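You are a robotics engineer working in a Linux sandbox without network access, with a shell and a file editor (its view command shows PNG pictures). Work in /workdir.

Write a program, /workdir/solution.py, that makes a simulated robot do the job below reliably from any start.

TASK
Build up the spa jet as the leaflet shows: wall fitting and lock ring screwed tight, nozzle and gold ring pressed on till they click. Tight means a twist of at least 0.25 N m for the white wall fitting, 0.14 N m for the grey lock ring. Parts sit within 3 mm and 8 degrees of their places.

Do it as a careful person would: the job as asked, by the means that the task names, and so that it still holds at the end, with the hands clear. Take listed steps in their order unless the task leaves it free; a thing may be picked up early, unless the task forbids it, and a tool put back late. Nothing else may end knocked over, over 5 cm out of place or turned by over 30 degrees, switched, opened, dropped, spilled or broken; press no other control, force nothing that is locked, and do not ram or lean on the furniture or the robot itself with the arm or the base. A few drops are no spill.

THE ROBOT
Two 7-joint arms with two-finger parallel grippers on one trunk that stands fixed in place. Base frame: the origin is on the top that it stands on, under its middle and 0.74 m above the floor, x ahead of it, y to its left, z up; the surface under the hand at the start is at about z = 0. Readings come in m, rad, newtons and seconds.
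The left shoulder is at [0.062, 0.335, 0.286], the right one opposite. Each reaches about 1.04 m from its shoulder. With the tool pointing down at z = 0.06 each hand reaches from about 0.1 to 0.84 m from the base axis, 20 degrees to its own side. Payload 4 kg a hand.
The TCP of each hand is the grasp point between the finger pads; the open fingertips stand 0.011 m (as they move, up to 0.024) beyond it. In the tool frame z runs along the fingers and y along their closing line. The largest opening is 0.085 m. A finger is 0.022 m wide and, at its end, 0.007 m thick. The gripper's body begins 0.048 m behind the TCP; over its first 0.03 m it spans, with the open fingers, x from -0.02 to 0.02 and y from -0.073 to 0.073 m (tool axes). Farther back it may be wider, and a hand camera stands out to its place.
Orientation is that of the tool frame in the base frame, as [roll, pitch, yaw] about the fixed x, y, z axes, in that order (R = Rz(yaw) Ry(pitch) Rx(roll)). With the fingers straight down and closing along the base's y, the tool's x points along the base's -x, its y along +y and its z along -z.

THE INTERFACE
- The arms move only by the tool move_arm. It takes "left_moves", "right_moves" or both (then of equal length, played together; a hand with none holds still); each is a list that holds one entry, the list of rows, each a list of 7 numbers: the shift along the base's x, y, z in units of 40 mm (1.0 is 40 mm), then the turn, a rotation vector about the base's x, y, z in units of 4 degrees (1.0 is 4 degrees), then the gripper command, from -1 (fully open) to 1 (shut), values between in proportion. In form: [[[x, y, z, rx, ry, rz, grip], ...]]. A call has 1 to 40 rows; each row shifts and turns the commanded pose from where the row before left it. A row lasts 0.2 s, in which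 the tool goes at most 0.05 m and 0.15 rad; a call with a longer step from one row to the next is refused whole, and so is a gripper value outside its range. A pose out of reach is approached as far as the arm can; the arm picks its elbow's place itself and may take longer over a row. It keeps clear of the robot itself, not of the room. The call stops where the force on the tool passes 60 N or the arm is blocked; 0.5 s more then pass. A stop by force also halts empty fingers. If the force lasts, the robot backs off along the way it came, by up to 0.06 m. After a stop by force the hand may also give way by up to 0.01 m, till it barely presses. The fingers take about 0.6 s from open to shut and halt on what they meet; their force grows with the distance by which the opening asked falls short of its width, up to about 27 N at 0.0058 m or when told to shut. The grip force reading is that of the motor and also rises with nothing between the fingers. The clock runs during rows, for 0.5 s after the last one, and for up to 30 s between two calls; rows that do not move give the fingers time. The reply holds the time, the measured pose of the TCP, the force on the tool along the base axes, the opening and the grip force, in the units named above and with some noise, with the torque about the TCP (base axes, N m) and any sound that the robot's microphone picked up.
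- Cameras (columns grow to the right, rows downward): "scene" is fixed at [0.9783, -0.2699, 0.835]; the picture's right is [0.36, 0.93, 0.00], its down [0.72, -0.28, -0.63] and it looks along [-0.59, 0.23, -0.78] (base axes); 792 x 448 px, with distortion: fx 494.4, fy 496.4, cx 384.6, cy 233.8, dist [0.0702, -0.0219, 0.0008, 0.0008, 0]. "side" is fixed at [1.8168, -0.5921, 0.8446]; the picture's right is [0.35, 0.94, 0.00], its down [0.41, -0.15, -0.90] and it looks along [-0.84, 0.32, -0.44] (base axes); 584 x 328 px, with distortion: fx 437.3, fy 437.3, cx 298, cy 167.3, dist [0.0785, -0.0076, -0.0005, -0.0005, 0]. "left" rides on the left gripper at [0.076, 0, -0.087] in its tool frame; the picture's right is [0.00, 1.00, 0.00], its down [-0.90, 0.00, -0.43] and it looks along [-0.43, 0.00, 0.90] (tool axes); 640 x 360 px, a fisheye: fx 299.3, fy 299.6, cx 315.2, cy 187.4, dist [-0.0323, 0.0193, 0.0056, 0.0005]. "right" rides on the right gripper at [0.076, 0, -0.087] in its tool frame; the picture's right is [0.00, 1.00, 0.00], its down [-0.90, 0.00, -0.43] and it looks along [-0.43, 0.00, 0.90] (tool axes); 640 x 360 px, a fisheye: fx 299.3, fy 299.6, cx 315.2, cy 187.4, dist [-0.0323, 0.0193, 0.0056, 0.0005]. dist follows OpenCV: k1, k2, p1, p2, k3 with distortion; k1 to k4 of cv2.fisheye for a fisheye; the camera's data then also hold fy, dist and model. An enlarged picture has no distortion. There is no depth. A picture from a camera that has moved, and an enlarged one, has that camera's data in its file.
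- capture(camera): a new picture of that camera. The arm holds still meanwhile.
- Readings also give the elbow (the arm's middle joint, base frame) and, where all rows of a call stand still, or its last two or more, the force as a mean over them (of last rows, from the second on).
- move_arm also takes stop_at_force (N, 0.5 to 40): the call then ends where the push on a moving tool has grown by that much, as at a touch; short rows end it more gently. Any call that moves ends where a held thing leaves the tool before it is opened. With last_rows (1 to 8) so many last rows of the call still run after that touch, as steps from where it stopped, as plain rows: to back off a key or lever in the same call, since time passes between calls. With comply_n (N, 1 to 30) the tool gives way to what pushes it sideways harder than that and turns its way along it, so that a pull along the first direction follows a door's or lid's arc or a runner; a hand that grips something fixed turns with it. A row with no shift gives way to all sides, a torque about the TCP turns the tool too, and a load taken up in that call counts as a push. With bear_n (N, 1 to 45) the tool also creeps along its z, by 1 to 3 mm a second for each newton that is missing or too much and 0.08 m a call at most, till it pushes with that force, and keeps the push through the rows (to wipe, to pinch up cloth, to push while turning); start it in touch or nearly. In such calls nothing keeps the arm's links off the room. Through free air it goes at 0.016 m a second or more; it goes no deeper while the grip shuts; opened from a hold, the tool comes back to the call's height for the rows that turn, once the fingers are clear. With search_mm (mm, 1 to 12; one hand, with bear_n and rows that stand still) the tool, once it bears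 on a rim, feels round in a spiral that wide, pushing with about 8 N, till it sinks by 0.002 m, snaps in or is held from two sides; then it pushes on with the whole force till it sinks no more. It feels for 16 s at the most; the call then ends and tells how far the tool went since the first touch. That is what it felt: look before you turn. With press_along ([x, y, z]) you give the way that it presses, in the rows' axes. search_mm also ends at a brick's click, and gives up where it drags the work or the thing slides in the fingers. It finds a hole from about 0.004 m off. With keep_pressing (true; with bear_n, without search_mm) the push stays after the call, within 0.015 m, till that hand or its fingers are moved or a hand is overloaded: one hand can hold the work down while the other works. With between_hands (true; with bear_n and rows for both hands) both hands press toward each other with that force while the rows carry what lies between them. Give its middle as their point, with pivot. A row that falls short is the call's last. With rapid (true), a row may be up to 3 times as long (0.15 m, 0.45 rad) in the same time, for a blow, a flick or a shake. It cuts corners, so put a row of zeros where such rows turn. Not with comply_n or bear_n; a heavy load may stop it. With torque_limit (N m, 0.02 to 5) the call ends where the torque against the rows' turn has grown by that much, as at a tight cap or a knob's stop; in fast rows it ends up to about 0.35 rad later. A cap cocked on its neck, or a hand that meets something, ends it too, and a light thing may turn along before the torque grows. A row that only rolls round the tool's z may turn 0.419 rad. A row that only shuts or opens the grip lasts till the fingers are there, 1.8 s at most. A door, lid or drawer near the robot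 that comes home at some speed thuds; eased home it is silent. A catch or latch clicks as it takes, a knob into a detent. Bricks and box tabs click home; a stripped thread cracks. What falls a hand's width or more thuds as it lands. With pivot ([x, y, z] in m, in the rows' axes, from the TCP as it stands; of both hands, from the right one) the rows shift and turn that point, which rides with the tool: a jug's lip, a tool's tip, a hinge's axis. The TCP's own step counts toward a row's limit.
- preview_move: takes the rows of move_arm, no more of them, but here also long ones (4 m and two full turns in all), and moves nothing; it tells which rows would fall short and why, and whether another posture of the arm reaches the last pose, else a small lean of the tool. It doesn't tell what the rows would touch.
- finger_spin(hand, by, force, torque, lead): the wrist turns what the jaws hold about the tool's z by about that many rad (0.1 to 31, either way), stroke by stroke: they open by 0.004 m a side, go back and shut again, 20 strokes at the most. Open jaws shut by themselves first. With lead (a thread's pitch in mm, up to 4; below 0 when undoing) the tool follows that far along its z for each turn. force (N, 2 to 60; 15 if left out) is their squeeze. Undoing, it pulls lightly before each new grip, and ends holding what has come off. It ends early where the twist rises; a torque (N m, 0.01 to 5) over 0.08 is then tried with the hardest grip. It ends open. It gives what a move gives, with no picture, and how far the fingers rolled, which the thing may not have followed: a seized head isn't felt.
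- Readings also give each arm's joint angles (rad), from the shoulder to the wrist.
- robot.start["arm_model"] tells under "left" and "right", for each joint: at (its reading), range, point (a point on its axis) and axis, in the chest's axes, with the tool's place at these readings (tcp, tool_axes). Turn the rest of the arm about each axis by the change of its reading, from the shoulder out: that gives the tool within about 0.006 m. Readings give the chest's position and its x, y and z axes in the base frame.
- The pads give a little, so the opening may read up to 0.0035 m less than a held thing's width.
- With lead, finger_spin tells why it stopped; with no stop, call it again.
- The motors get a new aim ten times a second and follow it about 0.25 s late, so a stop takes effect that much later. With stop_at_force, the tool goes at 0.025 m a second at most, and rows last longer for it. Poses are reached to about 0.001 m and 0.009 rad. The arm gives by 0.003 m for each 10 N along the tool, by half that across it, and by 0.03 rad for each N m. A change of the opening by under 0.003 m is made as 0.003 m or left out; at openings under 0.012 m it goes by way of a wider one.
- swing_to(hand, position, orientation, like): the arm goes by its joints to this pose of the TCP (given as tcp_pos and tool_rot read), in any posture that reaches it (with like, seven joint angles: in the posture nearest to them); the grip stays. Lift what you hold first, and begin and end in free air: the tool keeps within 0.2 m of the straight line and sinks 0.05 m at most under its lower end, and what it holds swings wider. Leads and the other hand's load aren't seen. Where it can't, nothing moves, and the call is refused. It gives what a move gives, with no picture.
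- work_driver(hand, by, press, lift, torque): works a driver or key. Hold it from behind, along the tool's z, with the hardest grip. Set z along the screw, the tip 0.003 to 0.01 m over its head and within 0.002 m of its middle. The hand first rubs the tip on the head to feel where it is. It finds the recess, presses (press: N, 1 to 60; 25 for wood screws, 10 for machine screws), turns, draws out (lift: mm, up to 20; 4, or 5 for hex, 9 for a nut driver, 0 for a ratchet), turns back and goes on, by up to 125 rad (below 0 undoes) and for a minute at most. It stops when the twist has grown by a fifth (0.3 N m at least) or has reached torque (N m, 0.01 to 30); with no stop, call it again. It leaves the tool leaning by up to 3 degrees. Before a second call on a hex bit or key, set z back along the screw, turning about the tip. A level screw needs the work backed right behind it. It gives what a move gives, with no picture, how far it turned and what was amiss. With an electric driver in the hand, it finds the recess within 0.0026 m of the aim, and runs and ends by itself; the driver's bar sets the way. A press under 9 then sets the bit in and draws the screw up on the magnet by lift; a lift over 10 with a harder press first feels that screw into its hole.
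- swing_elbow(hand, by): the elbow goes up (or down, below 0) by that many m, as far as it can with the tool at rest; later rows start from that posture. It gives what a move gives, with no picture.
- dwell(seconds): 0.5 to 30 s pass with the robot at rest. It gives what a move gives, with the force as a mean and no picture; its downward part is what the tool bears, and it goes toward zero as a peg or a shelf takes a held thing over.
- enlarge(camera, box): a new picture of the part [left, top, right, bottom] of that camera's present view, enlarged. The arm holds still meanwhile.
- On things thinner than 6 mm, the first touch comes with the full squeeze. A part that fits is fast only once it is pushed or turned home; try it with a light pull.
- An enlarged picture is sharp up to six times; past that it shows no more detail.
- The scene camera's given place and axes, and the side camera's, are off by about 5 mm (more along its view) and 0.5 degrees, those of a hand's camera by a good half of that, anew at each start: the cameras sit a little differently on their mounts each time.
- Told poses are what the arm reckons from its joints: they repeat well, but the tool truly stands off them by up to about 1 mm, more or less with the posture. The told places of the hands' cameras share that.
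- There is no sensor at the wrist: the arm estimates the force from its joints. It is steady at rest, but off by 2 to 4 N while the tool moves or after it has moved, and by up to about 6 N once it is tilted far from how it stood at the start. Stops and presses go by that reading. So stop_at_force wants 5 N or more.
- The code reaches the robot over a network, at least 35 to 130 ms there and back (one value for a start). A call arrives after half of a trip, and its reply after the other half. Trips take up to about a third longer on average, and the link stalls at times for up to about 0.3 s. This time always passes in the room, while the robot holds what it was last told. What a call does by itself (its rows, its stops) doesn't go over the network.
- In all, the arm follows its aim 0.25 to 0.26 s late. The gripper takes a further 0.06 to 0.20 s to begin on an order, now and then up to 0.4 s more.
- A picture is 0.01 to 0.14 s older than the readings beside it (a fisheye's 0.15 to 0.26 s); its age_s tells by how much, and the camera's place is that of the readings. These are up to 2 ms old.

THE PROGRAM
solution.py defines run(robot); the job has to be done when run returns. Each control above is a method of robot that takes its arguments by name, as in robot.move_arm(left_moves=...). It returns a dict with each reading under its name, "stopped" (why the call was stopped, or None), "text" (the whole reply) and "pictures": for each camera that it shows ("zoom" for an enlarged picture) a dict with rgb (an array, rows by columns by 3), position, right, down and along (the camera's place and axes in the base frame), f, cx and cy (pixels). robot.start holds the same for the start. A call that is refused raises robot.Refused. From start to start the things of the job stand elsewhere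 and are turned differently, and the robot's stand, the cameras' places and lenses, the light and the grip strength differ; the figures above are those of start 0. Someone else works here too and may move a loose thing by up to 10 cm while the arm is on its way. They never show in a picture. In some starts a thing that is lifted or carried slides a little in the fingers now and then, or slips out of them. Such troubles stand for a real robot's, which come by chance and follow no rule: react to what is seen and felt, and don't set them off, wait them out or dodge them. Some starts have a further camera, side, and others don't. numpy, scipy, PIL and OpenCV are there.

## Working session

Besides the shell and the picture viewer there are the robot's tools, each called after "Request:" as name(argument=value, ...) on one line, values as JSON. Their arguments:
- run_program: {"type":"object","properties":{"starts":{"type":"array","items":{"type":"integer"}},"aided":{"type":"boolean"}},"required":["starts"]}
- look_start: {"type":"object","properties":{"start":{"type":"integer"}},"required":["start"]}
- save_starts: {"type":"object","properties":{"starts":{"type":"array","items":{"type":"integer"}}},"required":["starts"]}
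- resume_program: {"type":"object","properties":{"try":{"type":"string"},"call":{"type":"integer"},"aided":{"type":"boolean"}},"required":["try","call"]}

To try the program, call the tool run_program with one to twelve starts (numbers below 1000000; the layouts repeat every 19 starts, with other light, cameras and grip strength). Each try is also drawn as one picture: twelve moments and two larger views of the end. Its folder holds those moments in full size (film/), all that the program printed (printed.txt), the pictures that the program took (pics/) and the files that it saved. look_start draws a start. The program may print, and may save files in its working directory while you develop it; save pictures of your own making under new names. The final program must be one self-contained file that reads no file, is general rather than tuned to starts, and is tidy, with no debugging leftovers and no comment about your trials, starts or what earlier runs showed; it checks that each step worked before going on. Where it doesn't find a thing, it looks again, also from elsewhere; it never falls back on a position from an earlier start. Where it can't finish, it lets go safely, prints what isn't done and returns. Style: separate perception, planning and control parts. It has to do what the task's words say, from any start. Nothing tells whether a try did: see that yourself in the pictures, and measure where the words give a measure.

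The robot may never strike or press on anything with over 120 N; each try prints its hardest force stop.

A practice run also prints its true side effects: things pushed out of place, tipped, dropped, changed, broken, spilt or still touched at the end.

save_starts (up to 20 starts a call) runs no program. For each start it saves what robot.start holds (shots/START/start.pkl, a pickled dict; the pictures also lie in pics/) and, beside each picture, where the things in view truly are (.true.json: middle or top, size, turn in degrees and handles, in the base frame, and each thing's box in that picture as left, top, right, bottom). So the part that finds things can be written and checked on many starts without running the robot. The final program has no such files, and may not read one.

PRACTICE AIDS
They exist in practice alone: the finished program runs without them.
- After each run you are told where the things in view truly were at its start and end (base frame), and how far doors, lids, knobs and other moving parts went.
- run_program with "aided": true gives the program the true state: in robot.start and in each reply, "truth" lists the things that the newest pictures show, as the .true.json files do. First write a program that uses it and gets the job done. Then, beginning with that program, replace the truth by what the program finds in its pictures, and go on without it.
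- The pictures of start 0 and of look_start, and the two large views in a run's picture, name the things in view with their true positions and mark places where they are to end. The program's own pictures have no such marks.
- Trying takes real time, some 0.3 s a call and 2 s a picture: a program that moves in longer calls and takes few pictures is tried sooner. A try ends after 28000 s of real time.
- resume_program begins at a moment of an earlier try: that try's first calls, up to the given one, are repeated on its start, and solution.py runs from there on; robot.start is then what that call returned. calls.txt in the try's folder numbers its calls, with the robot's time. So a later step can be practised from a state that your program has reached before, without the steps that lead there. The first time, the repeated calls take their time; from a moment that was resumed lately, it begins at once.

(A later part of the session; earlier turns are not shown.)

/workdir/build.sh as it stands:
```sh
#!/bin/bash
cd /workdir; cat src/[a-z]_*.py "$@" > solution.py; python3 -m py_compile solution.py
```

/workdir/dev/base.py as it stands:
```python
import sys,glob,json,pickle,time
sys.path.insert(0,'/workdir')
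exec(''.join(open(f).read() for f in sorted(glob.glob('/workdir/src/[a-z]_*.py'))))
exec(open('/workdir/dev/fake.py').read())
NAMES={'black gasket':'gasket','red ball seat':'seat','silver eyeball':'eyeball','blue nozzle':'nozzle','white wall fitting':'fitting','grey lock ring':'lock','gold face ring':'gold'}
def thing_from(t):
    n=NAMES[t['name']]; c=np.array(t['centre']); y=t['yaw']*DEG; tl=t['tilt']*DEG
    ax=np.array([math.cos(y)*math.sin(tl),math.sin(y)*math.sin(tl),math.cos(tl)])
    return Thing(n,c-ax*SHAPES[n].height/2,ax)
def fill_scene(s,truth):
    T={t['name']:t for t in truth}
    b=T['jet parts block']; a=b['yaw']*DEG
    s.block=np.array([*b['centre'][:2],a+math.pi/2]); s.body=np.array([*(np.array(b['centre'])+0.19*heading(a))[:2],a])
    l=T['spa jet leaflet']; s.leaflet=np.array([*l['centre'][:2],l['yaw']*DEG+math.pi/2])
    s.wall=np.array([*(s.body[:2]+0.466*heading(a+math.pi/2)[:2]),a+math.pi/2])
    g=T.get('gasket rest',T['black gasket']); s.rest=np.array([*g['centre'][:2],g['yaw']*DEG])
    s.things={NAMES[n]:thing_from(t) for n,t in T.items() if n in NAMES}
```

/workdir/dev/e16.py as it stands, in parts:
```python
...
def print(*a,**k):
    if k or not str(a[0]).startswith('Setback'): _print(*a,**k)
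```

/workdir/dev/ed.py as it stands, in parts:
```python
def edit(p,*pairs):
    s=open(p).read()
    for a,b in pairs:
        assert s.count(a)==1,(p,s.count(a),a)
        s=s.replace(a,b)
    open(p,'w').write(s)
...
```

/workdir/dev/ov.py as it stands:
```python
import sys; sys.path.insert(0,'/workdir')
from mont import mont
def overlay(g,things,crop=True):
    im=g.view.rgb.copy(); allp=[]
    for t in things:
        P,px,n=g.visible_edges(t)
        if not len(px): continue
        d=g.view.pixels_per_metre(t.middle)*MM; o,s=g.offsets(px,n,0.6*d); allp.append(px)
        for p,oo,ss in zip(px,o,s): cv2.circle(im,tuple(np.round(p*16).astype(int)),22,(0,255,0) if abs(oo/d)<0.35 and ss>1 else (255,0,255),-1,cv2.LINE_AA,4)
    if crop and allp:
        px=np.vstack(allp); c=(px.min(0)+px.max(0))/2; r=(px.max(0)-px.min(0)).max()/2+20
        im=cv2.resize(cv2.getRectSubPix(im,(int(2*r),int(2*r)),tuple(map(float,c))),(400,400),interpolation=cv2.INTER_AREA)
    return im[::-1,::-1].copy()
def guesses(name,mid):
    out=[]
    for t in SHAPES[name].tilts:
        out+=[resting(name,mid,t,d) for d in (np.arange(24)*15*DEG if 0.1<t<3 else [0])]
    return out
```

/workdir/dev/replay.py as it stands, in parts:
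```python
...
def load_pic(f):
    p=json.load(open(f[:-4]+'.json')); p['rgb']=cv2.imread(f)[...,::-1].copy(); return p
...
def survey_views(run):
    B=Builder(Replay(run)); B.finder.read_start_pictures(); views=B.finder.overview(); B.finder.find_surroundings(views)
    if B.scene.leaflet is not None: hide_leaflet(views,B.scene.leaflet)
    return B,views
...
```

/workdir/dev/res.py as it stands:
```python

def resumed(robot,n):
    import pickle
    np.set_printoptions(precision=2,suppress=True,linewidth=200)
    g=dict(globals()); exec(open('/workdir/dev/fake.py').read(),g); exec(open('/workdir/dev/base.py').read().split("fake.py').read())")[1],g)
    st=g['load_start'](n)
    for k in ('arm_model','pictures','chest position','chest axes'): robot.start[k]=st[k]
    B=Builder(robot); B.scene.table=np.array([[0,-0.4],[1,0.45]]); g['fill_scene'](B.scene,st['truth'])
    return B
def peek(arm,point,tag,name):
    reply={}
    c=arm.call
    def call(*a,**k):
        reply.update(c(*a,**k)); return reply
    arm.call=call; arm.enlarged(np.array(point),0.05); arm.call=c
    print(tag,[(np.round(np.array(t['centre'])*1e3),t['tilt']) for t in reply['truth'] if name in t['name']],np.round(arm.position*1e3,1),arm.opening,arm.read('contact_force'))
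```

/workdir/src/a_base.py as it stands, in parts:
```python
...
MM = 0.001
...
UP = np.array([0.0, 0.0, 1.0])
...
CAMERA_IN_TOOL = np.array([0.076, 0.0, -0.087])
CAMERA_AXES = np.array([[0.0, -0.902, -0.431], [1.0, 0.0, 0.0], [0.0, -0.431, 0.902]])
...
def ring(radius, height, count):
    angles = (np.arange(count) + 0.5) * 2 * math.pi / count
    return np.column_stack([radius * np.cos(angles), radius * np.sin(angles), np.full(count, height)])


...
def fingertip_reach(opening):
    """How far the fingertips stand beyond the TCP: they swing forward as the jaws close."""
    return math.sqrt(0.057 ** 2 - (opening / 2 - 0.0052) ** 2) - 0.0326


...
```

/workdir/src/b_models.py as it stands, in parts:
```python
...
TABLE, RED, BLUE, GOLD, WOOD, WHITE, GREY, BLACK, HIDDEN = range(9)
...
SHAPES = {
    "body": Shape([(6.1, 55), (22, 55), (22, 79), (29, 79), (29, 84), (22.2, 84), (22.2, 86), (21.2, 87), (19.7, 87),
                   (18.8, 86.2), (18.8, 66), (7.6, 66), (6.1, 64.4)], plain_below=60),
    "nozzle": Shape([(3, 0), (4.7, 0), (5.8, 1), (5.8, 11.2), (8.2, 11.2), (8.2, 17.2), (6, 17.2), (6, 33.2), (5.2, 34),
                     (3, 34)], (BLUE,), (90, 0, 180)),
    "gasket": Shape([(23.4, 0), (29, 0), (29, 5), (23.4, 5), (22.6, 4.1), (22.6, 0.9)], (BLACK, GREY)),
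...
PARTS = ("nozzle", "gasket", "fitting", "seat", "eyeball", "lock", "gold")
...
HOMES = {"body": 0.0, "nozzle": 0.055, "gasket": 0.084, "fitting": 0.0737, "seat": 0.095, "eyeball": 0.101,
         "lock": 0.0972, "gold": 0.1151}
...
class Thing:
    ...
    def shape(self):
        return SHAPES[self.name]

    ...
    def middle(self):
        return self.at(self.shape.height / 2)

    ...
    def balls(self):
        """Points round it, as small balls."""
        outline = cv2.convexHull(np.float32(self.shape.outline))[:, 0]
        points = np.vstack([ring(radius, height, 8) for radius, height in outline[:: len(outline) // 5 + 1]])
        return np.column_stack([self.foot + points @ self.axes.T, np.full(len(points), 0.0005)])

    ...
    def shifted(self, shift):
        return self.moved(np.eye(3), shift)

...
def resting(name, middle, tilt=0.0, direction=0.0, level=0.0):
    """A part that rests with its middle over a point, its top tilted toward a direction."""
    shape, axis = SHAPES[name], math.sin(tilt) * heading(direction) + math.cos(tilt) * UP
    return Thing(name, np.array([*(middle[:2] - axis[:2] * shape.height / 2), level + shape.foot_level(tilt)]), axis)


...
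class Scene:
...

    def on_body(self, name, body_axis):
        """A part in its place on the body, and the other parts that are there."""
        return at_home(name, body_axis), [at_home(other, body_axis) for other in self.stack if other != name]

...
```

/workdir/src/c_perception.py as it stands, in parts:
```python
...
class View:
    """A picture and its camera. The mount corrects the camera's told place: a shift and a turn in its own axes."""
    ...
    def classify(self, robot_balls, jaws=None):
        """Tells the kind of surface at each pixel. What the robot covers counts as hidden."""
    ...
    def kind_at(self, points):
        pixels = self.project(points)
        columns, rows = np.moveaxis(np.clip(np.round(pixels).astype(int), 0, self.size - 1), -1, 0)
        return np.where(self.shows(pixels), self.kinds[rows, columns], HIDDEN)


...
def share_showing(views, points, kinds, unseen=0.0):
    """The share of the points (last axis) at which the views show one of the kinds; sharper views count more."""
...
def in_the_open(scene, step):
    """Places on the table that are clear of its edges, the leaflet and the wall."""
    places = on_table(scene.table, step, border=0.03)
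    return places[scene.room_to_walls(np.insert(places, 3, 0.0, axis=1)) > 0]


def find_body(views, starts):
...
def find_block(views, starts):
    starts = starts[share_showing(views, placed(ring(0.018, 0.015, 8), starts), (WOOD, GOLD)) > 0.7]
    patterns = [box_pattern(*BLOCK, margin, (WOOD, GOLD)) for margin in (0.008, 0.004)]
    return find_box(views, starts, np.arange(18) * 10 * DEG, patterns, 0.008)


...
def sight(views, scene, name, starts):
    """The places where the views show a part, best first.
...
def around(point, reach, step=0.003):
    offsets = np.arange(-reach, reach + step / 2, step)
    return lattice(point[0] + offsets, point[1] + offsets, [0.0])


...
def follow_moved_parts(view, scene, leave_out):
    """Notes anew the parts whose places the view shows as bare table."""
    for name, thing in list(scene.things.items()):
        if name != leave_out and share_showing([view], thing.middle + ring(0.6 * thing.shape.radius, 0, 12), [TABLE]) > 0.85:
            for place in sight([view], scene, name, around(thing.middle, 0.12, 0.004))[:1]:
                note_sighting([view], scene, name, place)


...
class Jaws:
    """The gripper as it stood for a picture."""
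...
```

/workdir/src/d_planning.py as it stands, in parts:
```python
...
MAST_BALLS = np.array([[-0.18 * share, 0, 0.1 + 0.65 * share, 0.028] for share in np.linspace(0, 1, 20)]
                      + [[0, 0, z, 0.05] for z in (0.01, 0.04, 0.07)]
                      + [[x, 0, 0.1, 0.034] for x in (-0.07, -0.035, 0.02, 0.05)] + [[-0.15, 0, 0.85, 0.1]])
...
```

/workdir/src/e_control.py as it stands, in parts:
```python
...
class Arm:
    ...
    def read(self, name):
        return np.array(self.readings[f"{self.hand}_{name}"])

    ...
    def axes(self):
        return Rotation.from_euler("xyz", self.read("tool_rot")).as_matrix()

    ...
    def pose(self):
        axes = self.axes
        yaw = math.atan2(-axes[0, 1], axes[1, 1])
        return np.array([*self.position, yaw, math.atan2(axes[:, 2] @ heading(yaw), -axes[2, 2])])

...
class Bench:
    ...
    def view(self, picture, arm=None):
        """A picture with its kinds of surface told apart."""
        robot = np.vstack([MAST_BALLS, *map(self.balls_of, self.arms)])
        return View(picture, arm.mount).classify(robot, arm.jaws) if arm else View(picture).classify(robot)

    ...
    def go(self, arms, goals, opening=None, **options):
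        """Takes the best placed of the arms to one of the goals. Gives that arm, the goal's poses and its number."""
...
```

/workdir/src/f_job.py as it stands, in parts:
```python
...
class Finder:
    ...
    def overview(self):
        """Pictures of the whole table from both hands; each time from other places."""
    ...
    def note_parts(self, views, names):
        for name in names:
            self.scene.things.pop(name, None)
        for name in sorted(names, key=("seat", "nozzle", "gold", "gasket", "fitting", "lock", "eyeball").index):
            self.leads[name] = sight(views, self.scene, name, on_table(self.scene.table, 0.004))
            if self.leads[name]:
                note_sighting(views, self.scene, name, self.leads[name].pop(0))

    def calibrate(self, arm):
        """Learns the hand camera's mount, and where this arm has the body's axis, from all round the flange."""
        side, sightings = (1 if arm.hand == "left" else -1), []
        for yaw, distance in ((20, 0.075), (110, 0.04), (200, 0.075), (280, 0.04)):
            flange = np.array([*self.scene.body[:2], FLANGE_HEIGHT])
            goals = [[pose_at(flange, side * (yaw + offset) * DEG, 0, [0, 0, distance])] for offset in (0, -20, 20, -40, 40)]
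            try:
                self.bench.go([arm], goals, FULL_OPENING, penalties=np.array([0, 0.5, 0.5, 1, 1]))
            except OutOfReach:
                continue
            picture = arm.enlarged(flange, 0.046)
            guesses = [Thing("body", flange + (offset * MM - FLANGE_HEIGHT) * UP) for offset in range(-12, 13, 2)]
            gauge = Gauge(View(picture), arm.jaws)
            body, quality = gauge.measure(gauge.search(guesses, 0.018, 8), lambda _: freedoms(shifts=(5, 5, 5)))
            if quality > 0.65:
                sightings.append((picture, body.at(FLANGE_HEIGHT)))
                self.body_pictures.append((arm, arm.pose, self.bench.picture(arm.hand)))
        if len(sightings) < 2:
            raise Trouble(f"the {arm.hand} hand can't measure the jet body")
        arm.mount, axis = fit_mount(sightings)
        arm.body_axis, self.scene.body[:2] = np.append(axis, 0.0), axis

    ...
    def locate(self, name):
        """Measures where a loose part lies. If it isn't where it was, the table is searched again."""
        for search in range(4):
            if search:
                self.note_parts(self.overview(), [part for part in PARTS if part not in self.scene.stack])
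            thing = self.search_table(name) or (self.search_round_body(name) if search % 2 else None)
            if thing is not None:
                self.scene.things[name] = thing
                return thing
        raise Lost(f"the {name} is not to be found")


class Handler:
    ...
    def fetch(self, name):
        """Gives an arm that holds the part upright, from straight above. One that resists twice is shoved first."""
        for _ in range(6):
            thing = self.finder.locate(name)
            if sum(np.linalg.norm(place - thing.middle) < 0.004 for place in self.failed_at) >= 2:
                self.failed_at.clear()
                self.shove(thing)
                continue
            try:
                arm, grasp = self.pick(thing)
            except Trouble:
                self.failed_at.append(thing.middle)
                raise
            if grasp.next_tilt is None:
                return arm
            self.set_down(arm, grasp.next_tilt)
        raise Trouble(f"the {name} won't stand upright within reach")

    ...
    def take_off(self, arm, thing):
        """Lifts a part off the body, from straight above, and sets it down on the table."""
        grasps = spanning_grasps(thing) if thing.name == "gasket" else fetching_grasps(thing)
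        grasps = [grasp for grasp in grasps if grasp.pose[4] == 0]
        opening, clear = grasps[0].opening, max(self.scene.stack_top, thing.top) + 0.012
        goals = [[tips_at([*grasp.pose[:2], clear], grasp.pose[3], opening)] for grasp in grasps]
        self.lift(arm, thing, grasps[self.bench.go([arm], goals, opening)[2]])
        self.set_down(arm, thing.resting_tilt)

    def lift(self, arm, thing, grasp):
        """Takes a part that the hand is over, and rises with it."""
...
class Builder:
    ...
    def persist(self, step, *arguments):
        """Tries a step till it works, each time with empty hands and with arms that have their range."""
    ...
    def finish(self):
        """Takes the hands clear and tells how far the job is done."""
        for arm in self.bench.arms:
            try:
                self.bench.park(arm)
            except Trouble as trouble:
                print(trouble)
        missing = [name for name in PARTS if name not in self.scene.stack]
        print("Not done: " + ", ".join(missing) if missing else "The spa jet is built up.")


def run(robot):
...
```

```bash
cd /workdir; ls runs/052_start426/pics | sed -n 60,120p | tr '\n' ' '; cat runs/052_start426/pics/198_right.json | head -c 900; ls dev
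```

```text
080_zoom.png 099_right.json 099_right.png 100_zoom.json 100_zoom.png 104_zoom.json 104_zoom.png 107_zoom.json 107_zoom.png 110_zoom.json 110_zoom.png 116_zoom.json 116_zoom.png 136_right.json 136_right.png 137_zoom.json 137_zoom.png 140_zoom.json 140_zoom.png 145_zoom.json 145_zoom.png 148_zoom.json 148_zoom.png 152_zoom.json 152_zoom.png 168_zoom.json 168_zoom.png 173_right.json 173_right.png 174_zoom.json 174_zoom.png 178_zoom.json 178_zoom.png 181_zoom.json 181_zoom.png 184_zoom.json 184_zoom.png 190_zoom.json 190_zoom.png 213_zoom.json 213_zoom.png 216_right.json 216_right.png 217_zoom.json 217_zoom.png 220_zoom.json 220_zoom.png 223_zoom.json 223_zoom.png 226_zoom.json 226_zoom.png 233_right.json 233_right.png 235_right.json 235_right.png 236_zoom.json 236_zoom.png 244_right.json 244_right.png 245_zoom.json 245_zoom.png aid.py
base.py
big.py
cal0.npy
data.py
drops.py
e1.py
e10.py
e11.py
e12.py
e13.py
e14.py
e15.py
e16.py
e17.py
e18.py
e2.py
e3.py
e4.py
e5.py
e6.py
e7.py
e8.py
e9.py
ed.py
fake.py
geo.py
hook.py
kin0.py
l0.py
lib0.py
meas.py
meas2.py
meas3.py
opt.py
ov.py
rep.sh
replay.py
res.py
show.py
sim.py
t_dedupe.py
t_eye.py
t_eye2.py
t_eye3.py
t_eye4.py
t_eye5.py
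t_link.py
t_mask.py
t_new.py
t_shove.py
t_survey.py
tumble.py
verdict.py
vw.pycat: runs/052_start426/pics/198_right.json: No such file or directory
```

```bash
cd /workdir; cat dev/replay.py; cat dev/rep.sh
```

```text
"""replays the survey of a run from its saved pictures"""
exec(open('/workdir/dev/base.py').read())
import re,os
def load_pic(f):
    p=json.load(open(f[:-4]+'.json')); p['rgb']=cv2.imread(f)[...,::-1].copy(); return p
class Replay(Fake):
    def __init__(s,run):
        n=int(run.split('start')[1]); st=dict(load_start(n if os.path.exists(f'/workdir/shots/{n}') else n%19)); 
        st['pictures']={c:load_pic(f'{run}/pics/000_{c}.png') for c in ('left','right','scene')}
        super().__init__(st)
        s.pics=[f for f in sorted(glob.glob(f'{run}/pics/*.png')) if '/000_' not in f and 'zoom' not in f]
    def capture(s,camera):
        f=[x for x in s.pics if camera in x][0]; s.pics.remove(f); return {'pictures':{camera:load_pic(f)}}
def survey_views(run):
    B=Builder(Replay(run)); B.finder.read_start_pictures(); views=B.finder.overview(); B.finder.find_surroundings(views)
    if B.scene.leaflet is not None: hide_leaflet(views,B.scene.leaflet)
    return B,views
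COL=np.uint8([[60,160,60],[255,0,0],[0,0,255],[255,220,0],[170,100,30],[255,255,255],[140,140,160],[0,0,0],[255,0,255]])
#!/bin/bash
# compact report of a run
for d in /workdir/runs/$1_start*; do echo "== $(basename $d) $(tail -1 $d/log.txt)"; grep -E '!!|CRASH|out of reach|stopped in|heard.: .(t|c)' $d/log.txt | cut -c1-${2:-150} | head -${3:-12}; done
```

View /workdir/runs/052_start426/pics/233_right.png

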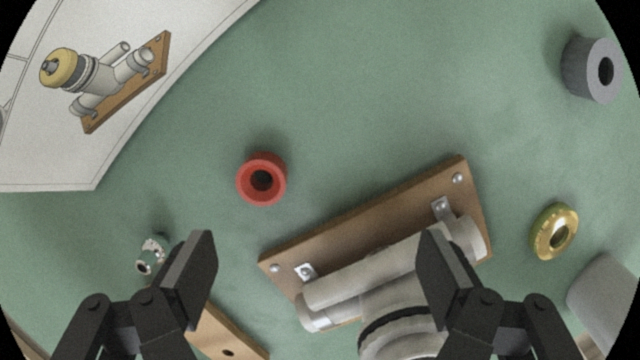

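```bash
cd /workdir; cat > dev/t_426.py <<'E'
exec(open('/workdir/dev/replay.py').read())
run='runs/052_start426'
B,views=survey_views(run); S=B.scene
st=in_the_open(S,0.008); S.body,S.block=find_body(views,st),find_block(views,st); B.finder.note_parts(views,PARTS)
for n in ('nozzle','gasket','fitting'): S.things.pop(n); S.stack.append(n)
S.things['seat']=resting('seat',np.array([0.373,-0.091,0]))
for k in (216,233,235):
    p=load_pic(f'{run}/pics/{k}_right.png')
    told=np.column_stack([p[key] for key in ("right","down","along")]); axes=told@CAMERA_AXES.T; tcp=np.array(p['position'])-axes@CAMERA_IN_TOOL
    v=View(p,np.array([-0.5,2.2,2.4,3.1,-2.6,-1.2])*MM).classify(MAST_BALLS,Jaws(tcp,axes,0.085))
    print(k,{n:round(float(share_showing([v],t.middle+ring(0.6*t.shape.radius,0,12),[TABLE])),2) for n,t in S.things.items()})
    follow_moved_parts(v,S,'seat')
    print({n:np.round(t.middle[:2],3) for n,t in S.things.items()})
E
python3 dev/t_426.py
```

```text
216 {'seat': 1.0, 'gold': 0.0, 'lock': 0.0, 'eyeball': 0.58}
{'seat': array([ 0.373, -0.091]), 'gold': array([ 0.213, -0.259]), 'lock': array([ 0.351, -0.331]), 'eyeball': array([0.389, 0.052])}
233 {'seat': 1.0, 'gold': 0.0, 'lock': 0.0, 'eyeball': 0.79}
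{'seat': array([ 0.373, -0.091]), 'gold': array([ 0.213, -0.259]), 'lock': array([ 0.351, -0.331]), 'eyeball': array([0.389, 0.052])}
235 {'seat': 1.0, 'gold': 0.0, 'lock': 0.0, 'eyeball': 0.0}
{'seat': array([ 0.373, -0.091]), 'gold': array([ 0.213, -0.259]), 'lock': array([ 0.351, -0.331]), 'eyeball': array([0.389, 0.052])}
```

```bash
cd /workdir; cat >> dev/t_426.py <<'E'
    if k==233:
        t=S.things['eyeball']
        print('would be', sight([v],S,'eyeball',around(t.middle,0.12,0.004)))
        for dx in (-0.002,0,0.002): print([round(float(share_showing([v],t.middle+[dx,dy,0]+ring(0.6*t.shape.radius,0,12),[TABLE])),2) for dy in (-0.002,0,0.002)])
E
python3 dev/t_426.py
```

```text
216 {'seat': 1.0, 'gold': 0.0, 'lock': 0.0, 'eyeball': 0.58}
{'seat': array([ 0.373, -0.091]), 'gold': array([ 0.213, -0.259]), 'lock': array([ 0.351, -0.331]), 'eyeball': array([0.389, 0.052])}
233 {'seat': 1.0, 'gold': 0.0, 'lock': 0.0, 'eyeball': 0.79}
{'seat': array([ 0.373, -0.091]), 'gold': array([ 0.213, -0.259]), 'lock': array([ 0.351, -0.331]), 'eyeball': array([0.389, 0.052])}
would be [array([ 0.38475, -0.05975,  0.     ]), array([0.36975, 0.16525, 0.     ]), array([ 0.33525, -0.03375,  0.     ]), array([0.27725, 0.04425, 0.     ])]
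[0.0, 0.0, 0.65]
[0.97, 0.79, 0.79]
[0.79, 0.79, 0.98]
235 {'seat': 1.0, 'gold': 0.0, 'lock': 0.0, 'eyeball': 0.0}
{'seat': array([ 0.373, -0.091]), 'gold': array([ 0.213, -0.259]), 'lock': array([ 0.351, -0.331]), 'eyeball': array([0.389, 0.052])}
```

```bash
cd /workdir; cat dev/ed.py; cat >> dev/t_426.py <<'E'
        for dx in (-0.003,0,0.003): print([round(float((v.kind_at([dx,dy,0]+t.middle+0.7*(t.balls[:,:3]-t.middle))==TABLE).mean()),2) for dy in (-0.003,0,0.003)])
E
python3 dev/t_426.py | tail -6; grep -n "seat" runs/052_start434/log.txt | sed -n 1,30p | cut -c1-200
```

```text
def edit(p,*pairs):
    s=open(p).read()
    for a,b in pairs:
        assert s.count(a)==1,(p,s.count(a),a)
        s=s.replace(a,b)
    open(p,'w').write(s)
def between(p,a,b,new):
    s=open(p).read(); i=s.index(a); j=s.index(b,i) if b else len(s); open(p,'w').write(s[:i]+new+s[j:])
A,B,C,D,E,F=['/workdir/src/'+n for n in ('a_base.py','b_models.py','c_perception.py','d_planning.py','e_control.py','f_job.py')]
[0.79, 0.79, 0.98]
[0.0, 0.0, 0.03]
[0.12, 0.16, 0.25]
[0.41, 0.47, 0.5]
235 {'seat': 1.0, 'gold': 0.0, 'lock': 0.0, 'eyeball': 0.0}
{'seat': array([ 0.373, -0.091]), 'gold': array([ 0.213, -0.259]), 'lock': array([ 0.351, -0.331]), 'eyeball': array([0.389, 0.052])}
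2:  24.6 #15   survey body[ 0.599 -0.02   0.   ] seat[981.0 60.8] nozzle[622.4 70.1] gold[910.0 43.0] gasket[279.5 -8.7] fitting[565.8 -195.0] lock[514.9 78.5] eyeball[297.0 -180.0]
68: 386.5 #202 add =========== seat
70: 392.8 #206    measure g36/40 seat foot[977.5 60.1 0.3] tilt0.0 err[-0.5 0.1 0.3] ttilt0 q0.96
71: 411.8 #214    measure g37/41 seat foot[978.5 59.4 0.0] tilt0.0 err[0.5 -0.6 0.0] ttilt0 q0.99
72: 418.3 #220    measure g38/42 seat foot[978.4 59.3 -0.1] tilt0.0 err[0.4 -0.7 -0.1] ttilt0 q0.99
73: 420.6 #223    measure g39/43 seat foot[978.5 58.6 -0.0] tilt0.4 err[0.5 -0.4 -0.0] ttilt0 q0.99
75: 428.7 #227    choose1 g40/44 seat foot[544.0 -280.3 29.9] tilt0.4 err[-0.0 -0.2 -0.1] ttilt0 q0.98 moved [0.0 0.3 0.0]
79: 453.9 #242    measure g41/45 seat foot[544.4 -279.6 -0.4] tilt0.0 err[-0.6 -0.6 -0.4] ttilt0 q0.98
80: 457.5 #245    measure g42/46 seat foot[544.4 -279.6 -0.7] tilt0.0 err[-0.6 -0.6 -0.7] ttilt0 q0.99
81: 460.1 #248    measure g43/47 seat foot[544.6 -279.6 -0.5] tilt0.0 err[-0.4 -0.6 -0.5] ttilt0 q0.99
82: 462.7 #251    measure g44/48 seat foot[544.5 -279.7 -0.6] tilt0.1 err[-0.5 -0.7 -0.6] ttilt0 q0.99
85: 469.5 #255   !! check_hold Trouble the seat slipped out of the fingers
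86: 469.5 #255 add =========== seat
87: 472.8 #258    choose7 g45/49 seat foot[599.5 -16.2 95.0] tilt0.4 err[-0.5 -0.1 -9.0] ttilt41 q0.37 moved [0.2 0.3 -0.3]
88: 472.8 #258    measure g45/50 seat foot[613.2 -0.0 111.4] tilt20.3 err[10.7 14.1 6.8] ttilt41 q0.55
89: 472.8 #258    measure g45/51 seat foot[604.0 -13.0 105.6] tilt41.1 err[-0.7 -0.6 -0.7] ttilt41 q0.95
90: 472.8 #259   look_on_body right seat foot[604.0 -13.0 105.6] tilt41.1 err[-0.7 -0.6 -0.7] ttilt41
91: 472.8 #259 take_off seat foot[604.0 -13.0 105.6] tilt41.1 err[-0.7 -0.6 -0.7] ttilt41
92: 482.4 #262    measure g46/52 seat foot[604.1 -13.0 105.4] tilt41.1 err[-0.6 -0.6 -0.8] ttilt41 q0.99
93: 488.3 #268    measure g47/53 seat foot[604.1 -13.3 105.9] tilt41.1 err[-0.6 -0.9 -0.3] ttilt41 q0.94
94: 490.3 #270   !! grip Trouble the jaws did not close on the seat as expected
95: 496.0 #275 add =========== seat
96: 499.1 #278    choose7 g48/54 seat foot[599.1 -16.2 96.4] tilt2.7 err[-0.5 -0.2 -7.6] ttilt41 q0.38 moved [-0.2 0.3 1.2]
97: 499.1 #278    measure g48/55 seat foot[606.3 -7.7 113.6] tilt6.6 err[7.3 8.3 9.5] ttilt41 q0.55
98: 499.1 #278    measure g48/56 seat foot[604.0 -13.1 105.4] tilt41.1 err[-0.7 -0.7 -0.8] ttilt41 q0.92
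99: 499.1 #279   look_on_body right seat foot[604.0 -13.1 105.4] tilt41.1 err[-0.7 -0.7 -0.8] ttilt41
100: 499.1 #279 take_off seat foot[604.0 -13.1 105.4] tilt41.1 err[-0.7 -0.7 -0.8] ttilt41
101: 507.4 #282    measure g49/57 seat foot[603.9 -12.9 105.6] tilt41.1 err[-0.8 -0.6 -0.6] ttilt41 q0.99
102: 511.4 #286    measure g50/58 seat foot[604.1 -13.2 105.7] tilt41.1 err[-0.6 -0.9 -0.5] ttilt41 q0.94
103: 513.8 #288   !! grip Trouble the jaws did not close on the seat as expected
```

```bash
cd /workdir; sed -n 1,4p runs/052_start434/log.txt | cut -c1-300;  awk '$1>480' runs/052_start434/log.txt | grep -n "" | sed -n 1,10p | cut -c1-200; cat dev/show.py; ls runs/052_start434/g
```

```text
  24.6 #15   overview 4
  24.6 #15   survey body[ 0.599 -0.02   0.   ] seat[981.0 60.8] nozzle[622.4 70.1] gold[910.0 43.0] gasket[279.5 -8.7] fitting[565.8 -195.0] lock[514.9 78.5] eyeball[297.0 -180.0]
  45.7 #27   calibrate right [2.5 -1.5 -6.1 -0.8 2.2 0.4] [599.5 -16.2 0.0]
  73.4 #42   calibrate left [-2.6 -1.0 6.7 -0.5 -2.5 -0.5] [599.6 -16.6 0.0]
1: 482.4 #262    measure g46/52 seat foot[604.1 -13.0 105.4] tilt41.1 err[-0.6 -0.6 -0.8] ttilt41 q0.99
2: 488.3 #268    measure g47/53 seat foot[604.1 -13.3 105.9] tilt41.1 err[-0.6 -0.9 -0.3] ttilt41 q0.94
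3: 490.3 #270   !! grip Trouble the jaws did not close on the seat as expected
4: 496.0 #275 add =========== seat
5: 499.1 #278    choose7 g48/54 seat foot[599.1 -16.2 96.4] tilt2.7 err[-0.5 -0.2 -7.6] ttilt41 q0.38 moved [-0.2 0.3 1.2]
6: 499.1 #278    measure g48/55 seat foot[606.3 -7.7 113.6] tilt6.6 err[7.3 8.3 9.5] ttilt41 q0.55
7: 499.1 #278    measure g48/56 seat foot[604.0 -13.1 105.4] tilt41.1 err[-0.7 -0.7 -0.8] ttilt41 q0.92
8: 499.1 #279   look_on_body right seat foot[604.0 -13.1 105.4] tilt41.1 err[-0.7 -0.7 -0.8] ttilt41
9: 499.1 #279 take_off seat foot[604.0 -13.1 105.4] tilt41.1 err[-0.7 -0.7 -0.8] ttilt41
10: 507.4 #282    measure g49/57 seat foot[603.9 -12.9 105.6] tilt41.1 err[-0.8 -0.6 -0.6] ttilt41 q0.99
"""python3 dev/show.py RUN out.png fit... : overlays of saved fits"""
import sys,pickle,glob
sys.path.insert(0,'/workdir')
exec(''.join(open(f).read() for f in sorted(glob.glob('/workdir/src/[a-z]_*.py'))))
exec(open('/workdir/dev/ov.py').read())
def load_fit(run,i):
    F=pickle.load(open(f'{run}/fits.pkl','rb'))[i]
    rgb=cv2.imread(f"{run}/g/{F['id']}.jpg")[...,::-1].copy()
    v=View(dict(rgb=rgb,position=F['eye'],right=F['axes'][:,0],down=F['axes'][:,1],along=F['axes'][:,2],f=F['focal'][0],fy=F['focal'][1],cx=F['centre'][0],cy=F['centre'][1]))
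    return Gauge(v,Jaws(*F['jaws']),[Thing(*o) for o in F['others']]),Thing(*F['thing']),F
if __name__=='__main__':
    run=glob.glob(f'/workdir/runs/{sys.argv[1]}*')[0]; ims=[];labs=[]
    for a in sys.argv[3:]:
        full=a.endswith('f'); i=int(a.rstrip('f')); g,t,F=load_fit(run,i); im=overlay(g,[t],not full)
        if full: im=cv2.resize(im,None,fx=400/max(im.shape),fy=400/max(im.shape),interpolation=cv2.INTER_AREA)
        ims.append(im); labs.append(f"{i} {t.name} q{F['q']:.2f} t{F['t']}")
    mont(ims,sys.argv[2],min(4,len(ims)),1.0,labs)
1.jpg
10.jpg
11.jpg
12.jpg
13.jpg
14.jpg
15.jpg
16.jpg
17.jpg
18.jpg
19.jpg
2.jpg
20.jpg
21.jpg
22.jpg
23.jpg
24.jpg
25.jpg
26.jpg
27.jpg
28.jpg
29.jpg
3.jpg
30.jpg
31.jpg
32.jpg
33.jpg
34.jpg
35.jpg
36.jpg
37.jpg
38.jpg
39.jpg
4.jpg
40.jpg
41.jpg
42.jpg
43.jpg
44.jpg
45.jpg
46.jpg
47.jpg
48.jpg
49.jpg
5.jpg
50.jpg
51.jpg
52.jpg
53.jpg
54.jpg
55.jpg
56.jpg
57.jpg
58.jpg
59.jpg
6.jpg
60.jpg
61.jpg
62.jpg
63.jpg
64.jpg
65.jpg
66.jpg
67.jpg
68.jpg
69.jpg
7.jpg
70.jpg
71.jpg
72.jpg
73.jpg
74.jpg
75.jpg
76.jpg
77.jpg
8.jpg
9.jpg
```

```bash
cd /workdir; python3 dev/show.py 052_start434 v/a.png 51f 52f 53f 58f; grep -h "take_off" runs/0[45]*/log.txt | cut -c1-110 | awk '{print $4,$5,$6,$7,$8}' | sort | uniq -c | sort -rn | head -40
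```

```text
      1 seat foot[604.0 -13.1 105.5] tilt41.1
      1 seat foot[604.0 -13.1 105.4] tilt41.1
      1 seat foot[604.0 -13.0 105.6] tilt41.1
      1 seat foot[603.9 -13.3 105.6] tilt40.7
      1 seat foot[603.9 -13.2 105.7] tilt40.6
      1 seat foot[603.9 -13.1 105.7] tilt40.9
      1 seat foot[603.8 -13.3 105.6] tilt40.8
      1 seat foot[603.8 -13.1 105.7] tilt41.0
      1 seat foot[603.8 -12.7 105.6] tilt41.0
      1 seat foot[603.7 -13.1 105.6] tilt40.9
      1 seat foot[603.6 -12.8 105.3] tilt40.8
      1 nozzle foot[288.3 -82.7 76.8] tilt91.6
      1 nozzle foot[288.3 -82.6 77.3] tilt91.9
      1 nozzle foot[288.3 -82.4 77.9] tilt92.2
      1 nozzle foot[288.2 -82.6 77.1] tilt91.9
      1 nozzle foot[288.0 -84.4 73.4] tilt89.8
      1 nozzle foot[287.9 -84.2 73.5] tilt90.0
      1 nozzle foot[287.8 -84.1 73.5] tilt90.0
      1 nozzle foot[287.8 -84.0 74.0] tilt89.9
      1 nozzle foot[287.7 -84.1 73.5] tilt90.1
      1 nozzle foot[287.3 -84.9 72.1] tilt88.1
```

View /workdir/v/a.png

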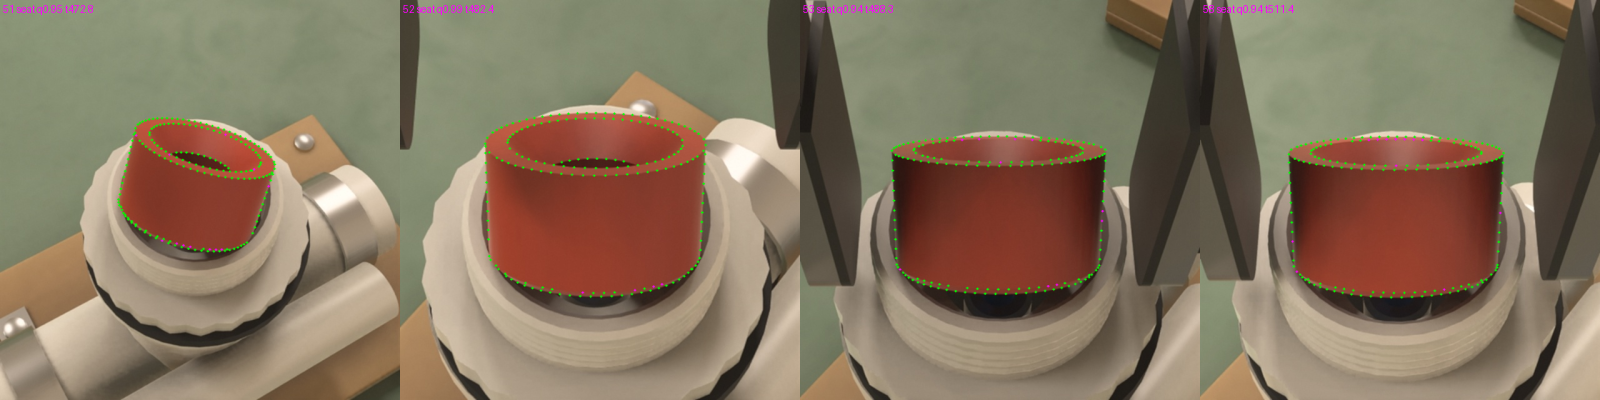

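```bash
cd /workdir; cat > /tmp/p.py <<'EOF'
exec(open('/workdir/dev/ed.py').read())
edit(B,('''    def on_body(self, name, body_axis):''','''    def level_of_width(self, width):
        """The height up to which the parts on the body are about as wide as this, or wider."""
        corners = np.vstack([SHAPES[name].outline + [0, HOMES[name]] for name in self.stack])
        return corners[2 * corners[:, 0] > width - 0.002, 1].max(initial=0)

    def on_body(self, name, body_axis):'''))
edit(C,('''        if name != leave_out and share_showing([view], thing.middle + ring(0.6 * thing.shape.radius, 0, 12), [TABLE]) > 0.85:
''','''        inside = 0.3 * thing.middle + 0.7 * thing.balls[:, :3]
        if name != leave_out and (view.kind_at(inside) == TABLE).mean() > 0.85:
'''))
edit(F,('''        self.lift(arm, thing, grasps[self.bench.go([arm], goals, opening)[2]])
''','''        grasp = grasps[self.bench.go([arm], goals, opening)[2]]
        lowest = self.scene.level_of_width(grasp.width) + fingertip_reach(grasp.width) + 0.0015
        self.lift(arm, thing, replace(grasp, pose=shifted(grasp.pose, max(lowest - grasp.pose[2], 0) * UP)))
'''),
('''            except Trouble:
                self.failed_at.append(thing.middle)
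                raise
''','''            except Trouble as trouble:
                self.failed_at.append(thing.middle)
                if isinstance(trouble, OutOfReach):
                    self.finder.look_again(leave_out=name)
                raise
'''),
('''    def calibrate(self, arm):''','''    def look_again(self, leave_out=None):
        """Notes anew where the loose parts are."""
        self.note_parts(self.overview(), [name for name in PARTS if name not in [*self.scene.stack, leave_out]])

    def calibrate(self, arm):'''),
('''                self.note_parts(self.overview(), [part for part in PARTS if part not in self.scene.stack])
''','''                self.look_again()
'''))
EOF
python3 /tmp/p.py
cat > dev/e19.py <<'E'

def run(robot):
    B=resumed(robot,16); l,r=B.bench.arms
    r.mount=np.array([2.5,-1.5,-6.1,-0.8,2.2,0.4])*MM; r.body_axis=np.array([0.5995,-0.0162,0])
    l.mount=np.array([-2.6,-1.0,6.7,-0.5,-2.5,-0.5])*MM; l.body_axis=np.array([0.5996,-0.0166,0]); l.parked=True
    S=B.scene
    for n in ('nozzle','gasket','fitting','seat'): S.things.pop(n)
    S.stack+=['nozzle','gasket','fitting']
    B.persist(B.add,'seat'); B.finish()
E
./build.sh dev/res.py dev/e19.py dev/hook.py; sed -n 80,86p runs/052_start434/log.txt | cut -c1-160
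```

```text
 457.5 #245    measure g42/46 seat foot[544.4 -279.6 -0.7] tilt0.0 err[-0.6 -0.6 -0.7] ttilt0 q0.99
 460.1 #248    measure g43/47 seat foot[544.6 -279.6 -0.5] tilt0.0 err[-0.4 -0.6 -0.5] ttilt0 q0.99
 462.7 #251    measure g44/48 seat foot[544.5 -279.7 -0.6] tilt0.1 err[-0.5 -0.7 -0.6] ttilt0 q0.99
 464.4 #252   pick right yaw240 lean0 w31.2 held[0.3 -0.1 36.6] lean_up-0.1
 468.6 #254      move_arm {} p [599.1 -16.7 163.5] F [-0.4, -0.6, -0.7] w 0.0 stopped in row 2 (right hand): the held thing left the tool; the commanded pose is
 469.5 #255   !! check_hold Trouble the seat slipped out of the fingers
 469.5 #255 add =========== seat
```

Request:
resume_program(try="052_start434", call=255, aided=true)

```text
start 434: the program ran to its end; ended at 576 s after 80 calls; force stops 0; side effects: none; picture: runs/053_start434/film.png
truly, at the start (base frame, m): black gasket middle [0.28, -0.003, 0.011], turned -5.0 degrees; red ball seat middle [0.978, 0.06, 0.009], turned 103.0 degrees; silver eyeball middle [0.299, -0.178, 0.021], turned 68.0 degrees; blue nozzle middle [0.623, 0.071, 0.009], turned -107.0 degrees; white wall fitting middle [0.568, -0.191, 0.018], turned 1.0 degrees; grey lock ring middle [0.51, 0.077, 0.015], turned 45.0 degrees; gold face ring middle [0.906, 0.044, 0.009], turned 164.0 degrees; spa jet leaflet middle [0.611, 0.239, 0.133], turned 2.0 degrees; jet parts block middle [0.41, -0.016, 0.008], turned 0.0 degrees; gasket rest middle [0.28, -0.003, 0.004], turned -5.0 degrees
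truly, at the end (base frame, m): black gasket middle [0.6, -0.015, 0.087], turned -2.0 degrees; red ball seat middle [0.601, -0.016, 0.104], turned 30.0 degrees; silver eyeball middle [0.299, -0.178, 0.021], turned 68.0 degrees; blue nozzle middle [0.6, -0.016, 0.072], turned 68.0 degrees; white wall fitting middle [0.6, -0.016, 0.091], turned -5.0 degrees; grey lock ring middle [0.51, 0.077, 0.015], turned 45.0 degrees; gold face ring middle [0.906, 0.044, 0.009], turned 164.0 degrees
Setback: the seat slipped out of the fingers
Not done: eyeball, lock, gold
```

```bash
cd /workdir; cut -c1-170 runs/053_start434/log.txt; cat dev/verdict.py; cat dev/drops.py
```

```text
   0.0 #0 add =========== seat
 473.0 #3    choose7 g1/0 seat foot[599.8 -16.1 95.5] tilt0.2 err[-0.2 -0.1 -8.5] ttilt41 q0.35 moved [0.3 0.1 0.5]
 473.0 #3    measure g1/1 seat foot[606.4 -9.4 111.0] tilt7.0 err[6.2 7.7 6.9] ttilt41 q0.48
 473.0 #3    measure g1/2 seat foot[604.1 -13.0 105.6] tilt41.2 err[-0.6 -0.7 -0.6] ttilt41 q0.94
 473.0 #4   look_on_body right seat foot[604.1 -13.0 105.6] tilt41.2 err[-0.6 -0.7 -0.6] ttilt41
 473.0 #4 take_off seat foot[604.1 -13.0 105.6] tilt41.2 err[-0.6 -0.7 -0.6] ttilt41
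 484.1 #7    measure g2/3 seat foot[604.1 -12.8 106.0] tilt41.2 err[-0.6 -0.5 -0.2] ttilt41 q0.99
 490.0 #13    measure g3/4 seat foot[603.8 -13.1 105.9] tilt41.1 err[-0.9 -0.7 -0.3] ttilt41 q0.99
 492.1 #16    measure g4/5 seat foot[603.9 -13.4 106.1] tilt40.8 err[-0.7 -0.0 -0.1] ttilt41 q0.98
 499.3 #20    choose1 g5/6 seat foot[520.0 -180.7 29.0] tilt0.2 err[-1.0 0.2 -0.0] ttilt0 q0.96 moved [0.0 -0.3 -0.5]
 503.3 #22   feel_down touch=True foot[520.2 -179.3 0.1]
 510.7 #28   set_down [535.4 -194.6 57.4] yaw135 lean41
 516.0 #31   hover right [520.2 -179.3] 0.075 yaw150 lean0
 516.0 #33    measure g6/7 seat foot[520.2 -179.8 -0.3] tilt0.0 err[-0.8 0.2 -0.3] ttilt0 q0.97
 520.2 #36    measure g7/8 seat foot[520.1 -179.8 -0.7] tilt0.0 err[-0.9 0.2 -0.7] ttilt0 q0.98
 524.8 #41    measure g8/9 seat foot[520.1 -179.9 -0.3] tilt0.0 err[-0.9 0.1 -0.3] ttilt0 q0.95
 527.4 #44    measure g9/10 seat foot[519.9 -180.2 -0.3] tilt0.4 err[-0.1 -0.2 -0.3] ttilt0 q0.95
 529.0 #45   pick right yaw150 lean0 w32.1 held[-0.0 0.3 35.2] lean_up0.1
 530.6 #46      move_arm {} p [524.3 -169.9 161.4] F [-0.5, -1.0, -1.0] w 0.0 stopped in row 5 (right hand): the held thing left the tool; the commanded pose is now the m
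 531.6 #47   !! check_hold Trouble the seat slipped out of the fingers
 531.6 #47 add =========== seat
 535.7 #49   hover right [524.1 -170.0] 0.075 yaw150 lean0
 535.7 #51    measure g10/11 seat foot[511.4 -179.8 -0.5] tilt0.0 err[-0.6 0.2 -0.5] ttilt0 q0.98
 539.7 #54    measure g11/12 seat foot[511.1 -179.7 -0.6] tilt0.0 err[-0.9 0.3 -0.6] ttilt0 q0.98
 542.4 #57    measure g12/13 seat foot[510.9 -179.8 -0.8] tilt0.0 err[-1.1 0.2 -0.8] ttilt0 q0.95
 544.8 #60    measure g13/14 seat foot[510.9 -179.8 -0.4] tilt0.2 err[-1.1 0.2 -0.4] ttilt0 q0.95
 546.5 #61   pick right yaw150 lean0 w32.1 held[-0.6 0.6 36.0] lean_up-0.3
 550.8 #64    choose1 g14/15 seat foot[599.5 -15.6 126.8] tilt0.2 err[-0.5 0.4 -0.2] ttilt0 q0.95 moved [-0.0 -0.0 0.1]
 550.8 #64    choose9 g14/16 fitting foot[599.4 -15.9 74.3] tilt0.0 err[-0.6 0.1 0.7] ttilt0 q0.77 moved [-0.1 0.3 0.6]
 559.0 #69   feel_down touch=True foot[599.8 -16.2 96.6]
 559.0 #69   insert axis[599.4 -15.9 0.6] q[ 0.4  0.9 -0.4  1.   0.3  1.3 -1.2]
 569.6 #78    choose7 g15/17 seat foot[599.9 -16.0 94.4] tilt0.2 err[-1.1 -0.1 -0.6] ttilt0 q0.96 moved [0.5 -0.1 -1.2]
 569.6 #78   look_on_body right seat foot[599.9 -16.0 94.4] tilt0.2 err[-1.1 -0.1 -0.6] ttilt0
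 575.8 #80 END
"""python3 dev/verdict.py RUNNO: per run: setbacks and drops"""
import sys,glob,re
for d in sorted(glob.glob(f'/workdir/runs/{sys.argv[1]}_*')):
    out=[]
    for l in open(d+'/log.txt'):
        if '=======' in l: out.append('|'+l.split()[-1][:3])
        elif 'DROP' in l: out.append('D')
        elif 'FATAL' in l: out.append('FATAL#'+l.split()[1][1:])
        elif 'shove' in l and '!!' not in l: out.append('shove')
        elif '!!' in l and 'slipped' in l: out.append('slip' if out[-1]!='D' else '')
        elif '!!' in l: out.append('['+l.split()[1]+' '+' '.join(l.split()[5:]).replace('the ','')[:38]+']')
        elif 'take_off' in l: out.append('takeoff')
        elif 'overview' in l: out.append('ov')
        elif 'CRASH' in l: out.append('CRASH')
    print(d.split('/')[-1],' '.join(out[1:]))
import glob,re,sys,numpy as np
rows=[]
for d in sorted(sum((glob.glob(f'runs/{a}_*') for a in sys.argv[1:]),[])):
    L=open(d+'/log.txt').read().split('\n')
    for i,l in enumerate(L):
        if '#### DROP' in l:
            p,b=[np.array(x.split(),float) for x in re.findall(r'\[(.*?)\]',l)]; name=l.split()[4]
            end=next((x for x in L[i+1:] if '####' in x or ('===' in x and name not in x) or 'END' in x),'')
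            seg=L[i+1:L.index(end,i+1)]
            rows.append((np.linalg.norm(p[:2]-b),name,'FATAL' if 'FATAL' in end else '',round(float(end.split()[0])-float(l.split()[0])),sum('overview' in x for x in seg),d[5:],l.split()[1]))
rows.sort()
for lo,hi in ((0,20),(20,45),(45,80),(80,130),(130,999)):
    R=[r for r in rows if lo<=r[0]<hi]
    print(lo,hi,'n',len(R),'ov',sum(r[4]>0 for r in R),'median t',np.median([r[3] for r in R]) if R else 0,'fatal:',[(round(r[0]),r[1],r[5][-3:],r[6]) for r in R if r[2]],'slow:',[(r[1],r[5][-3:],r[6],r[3]) for r in R if not r[2] and r[3]>300])
```

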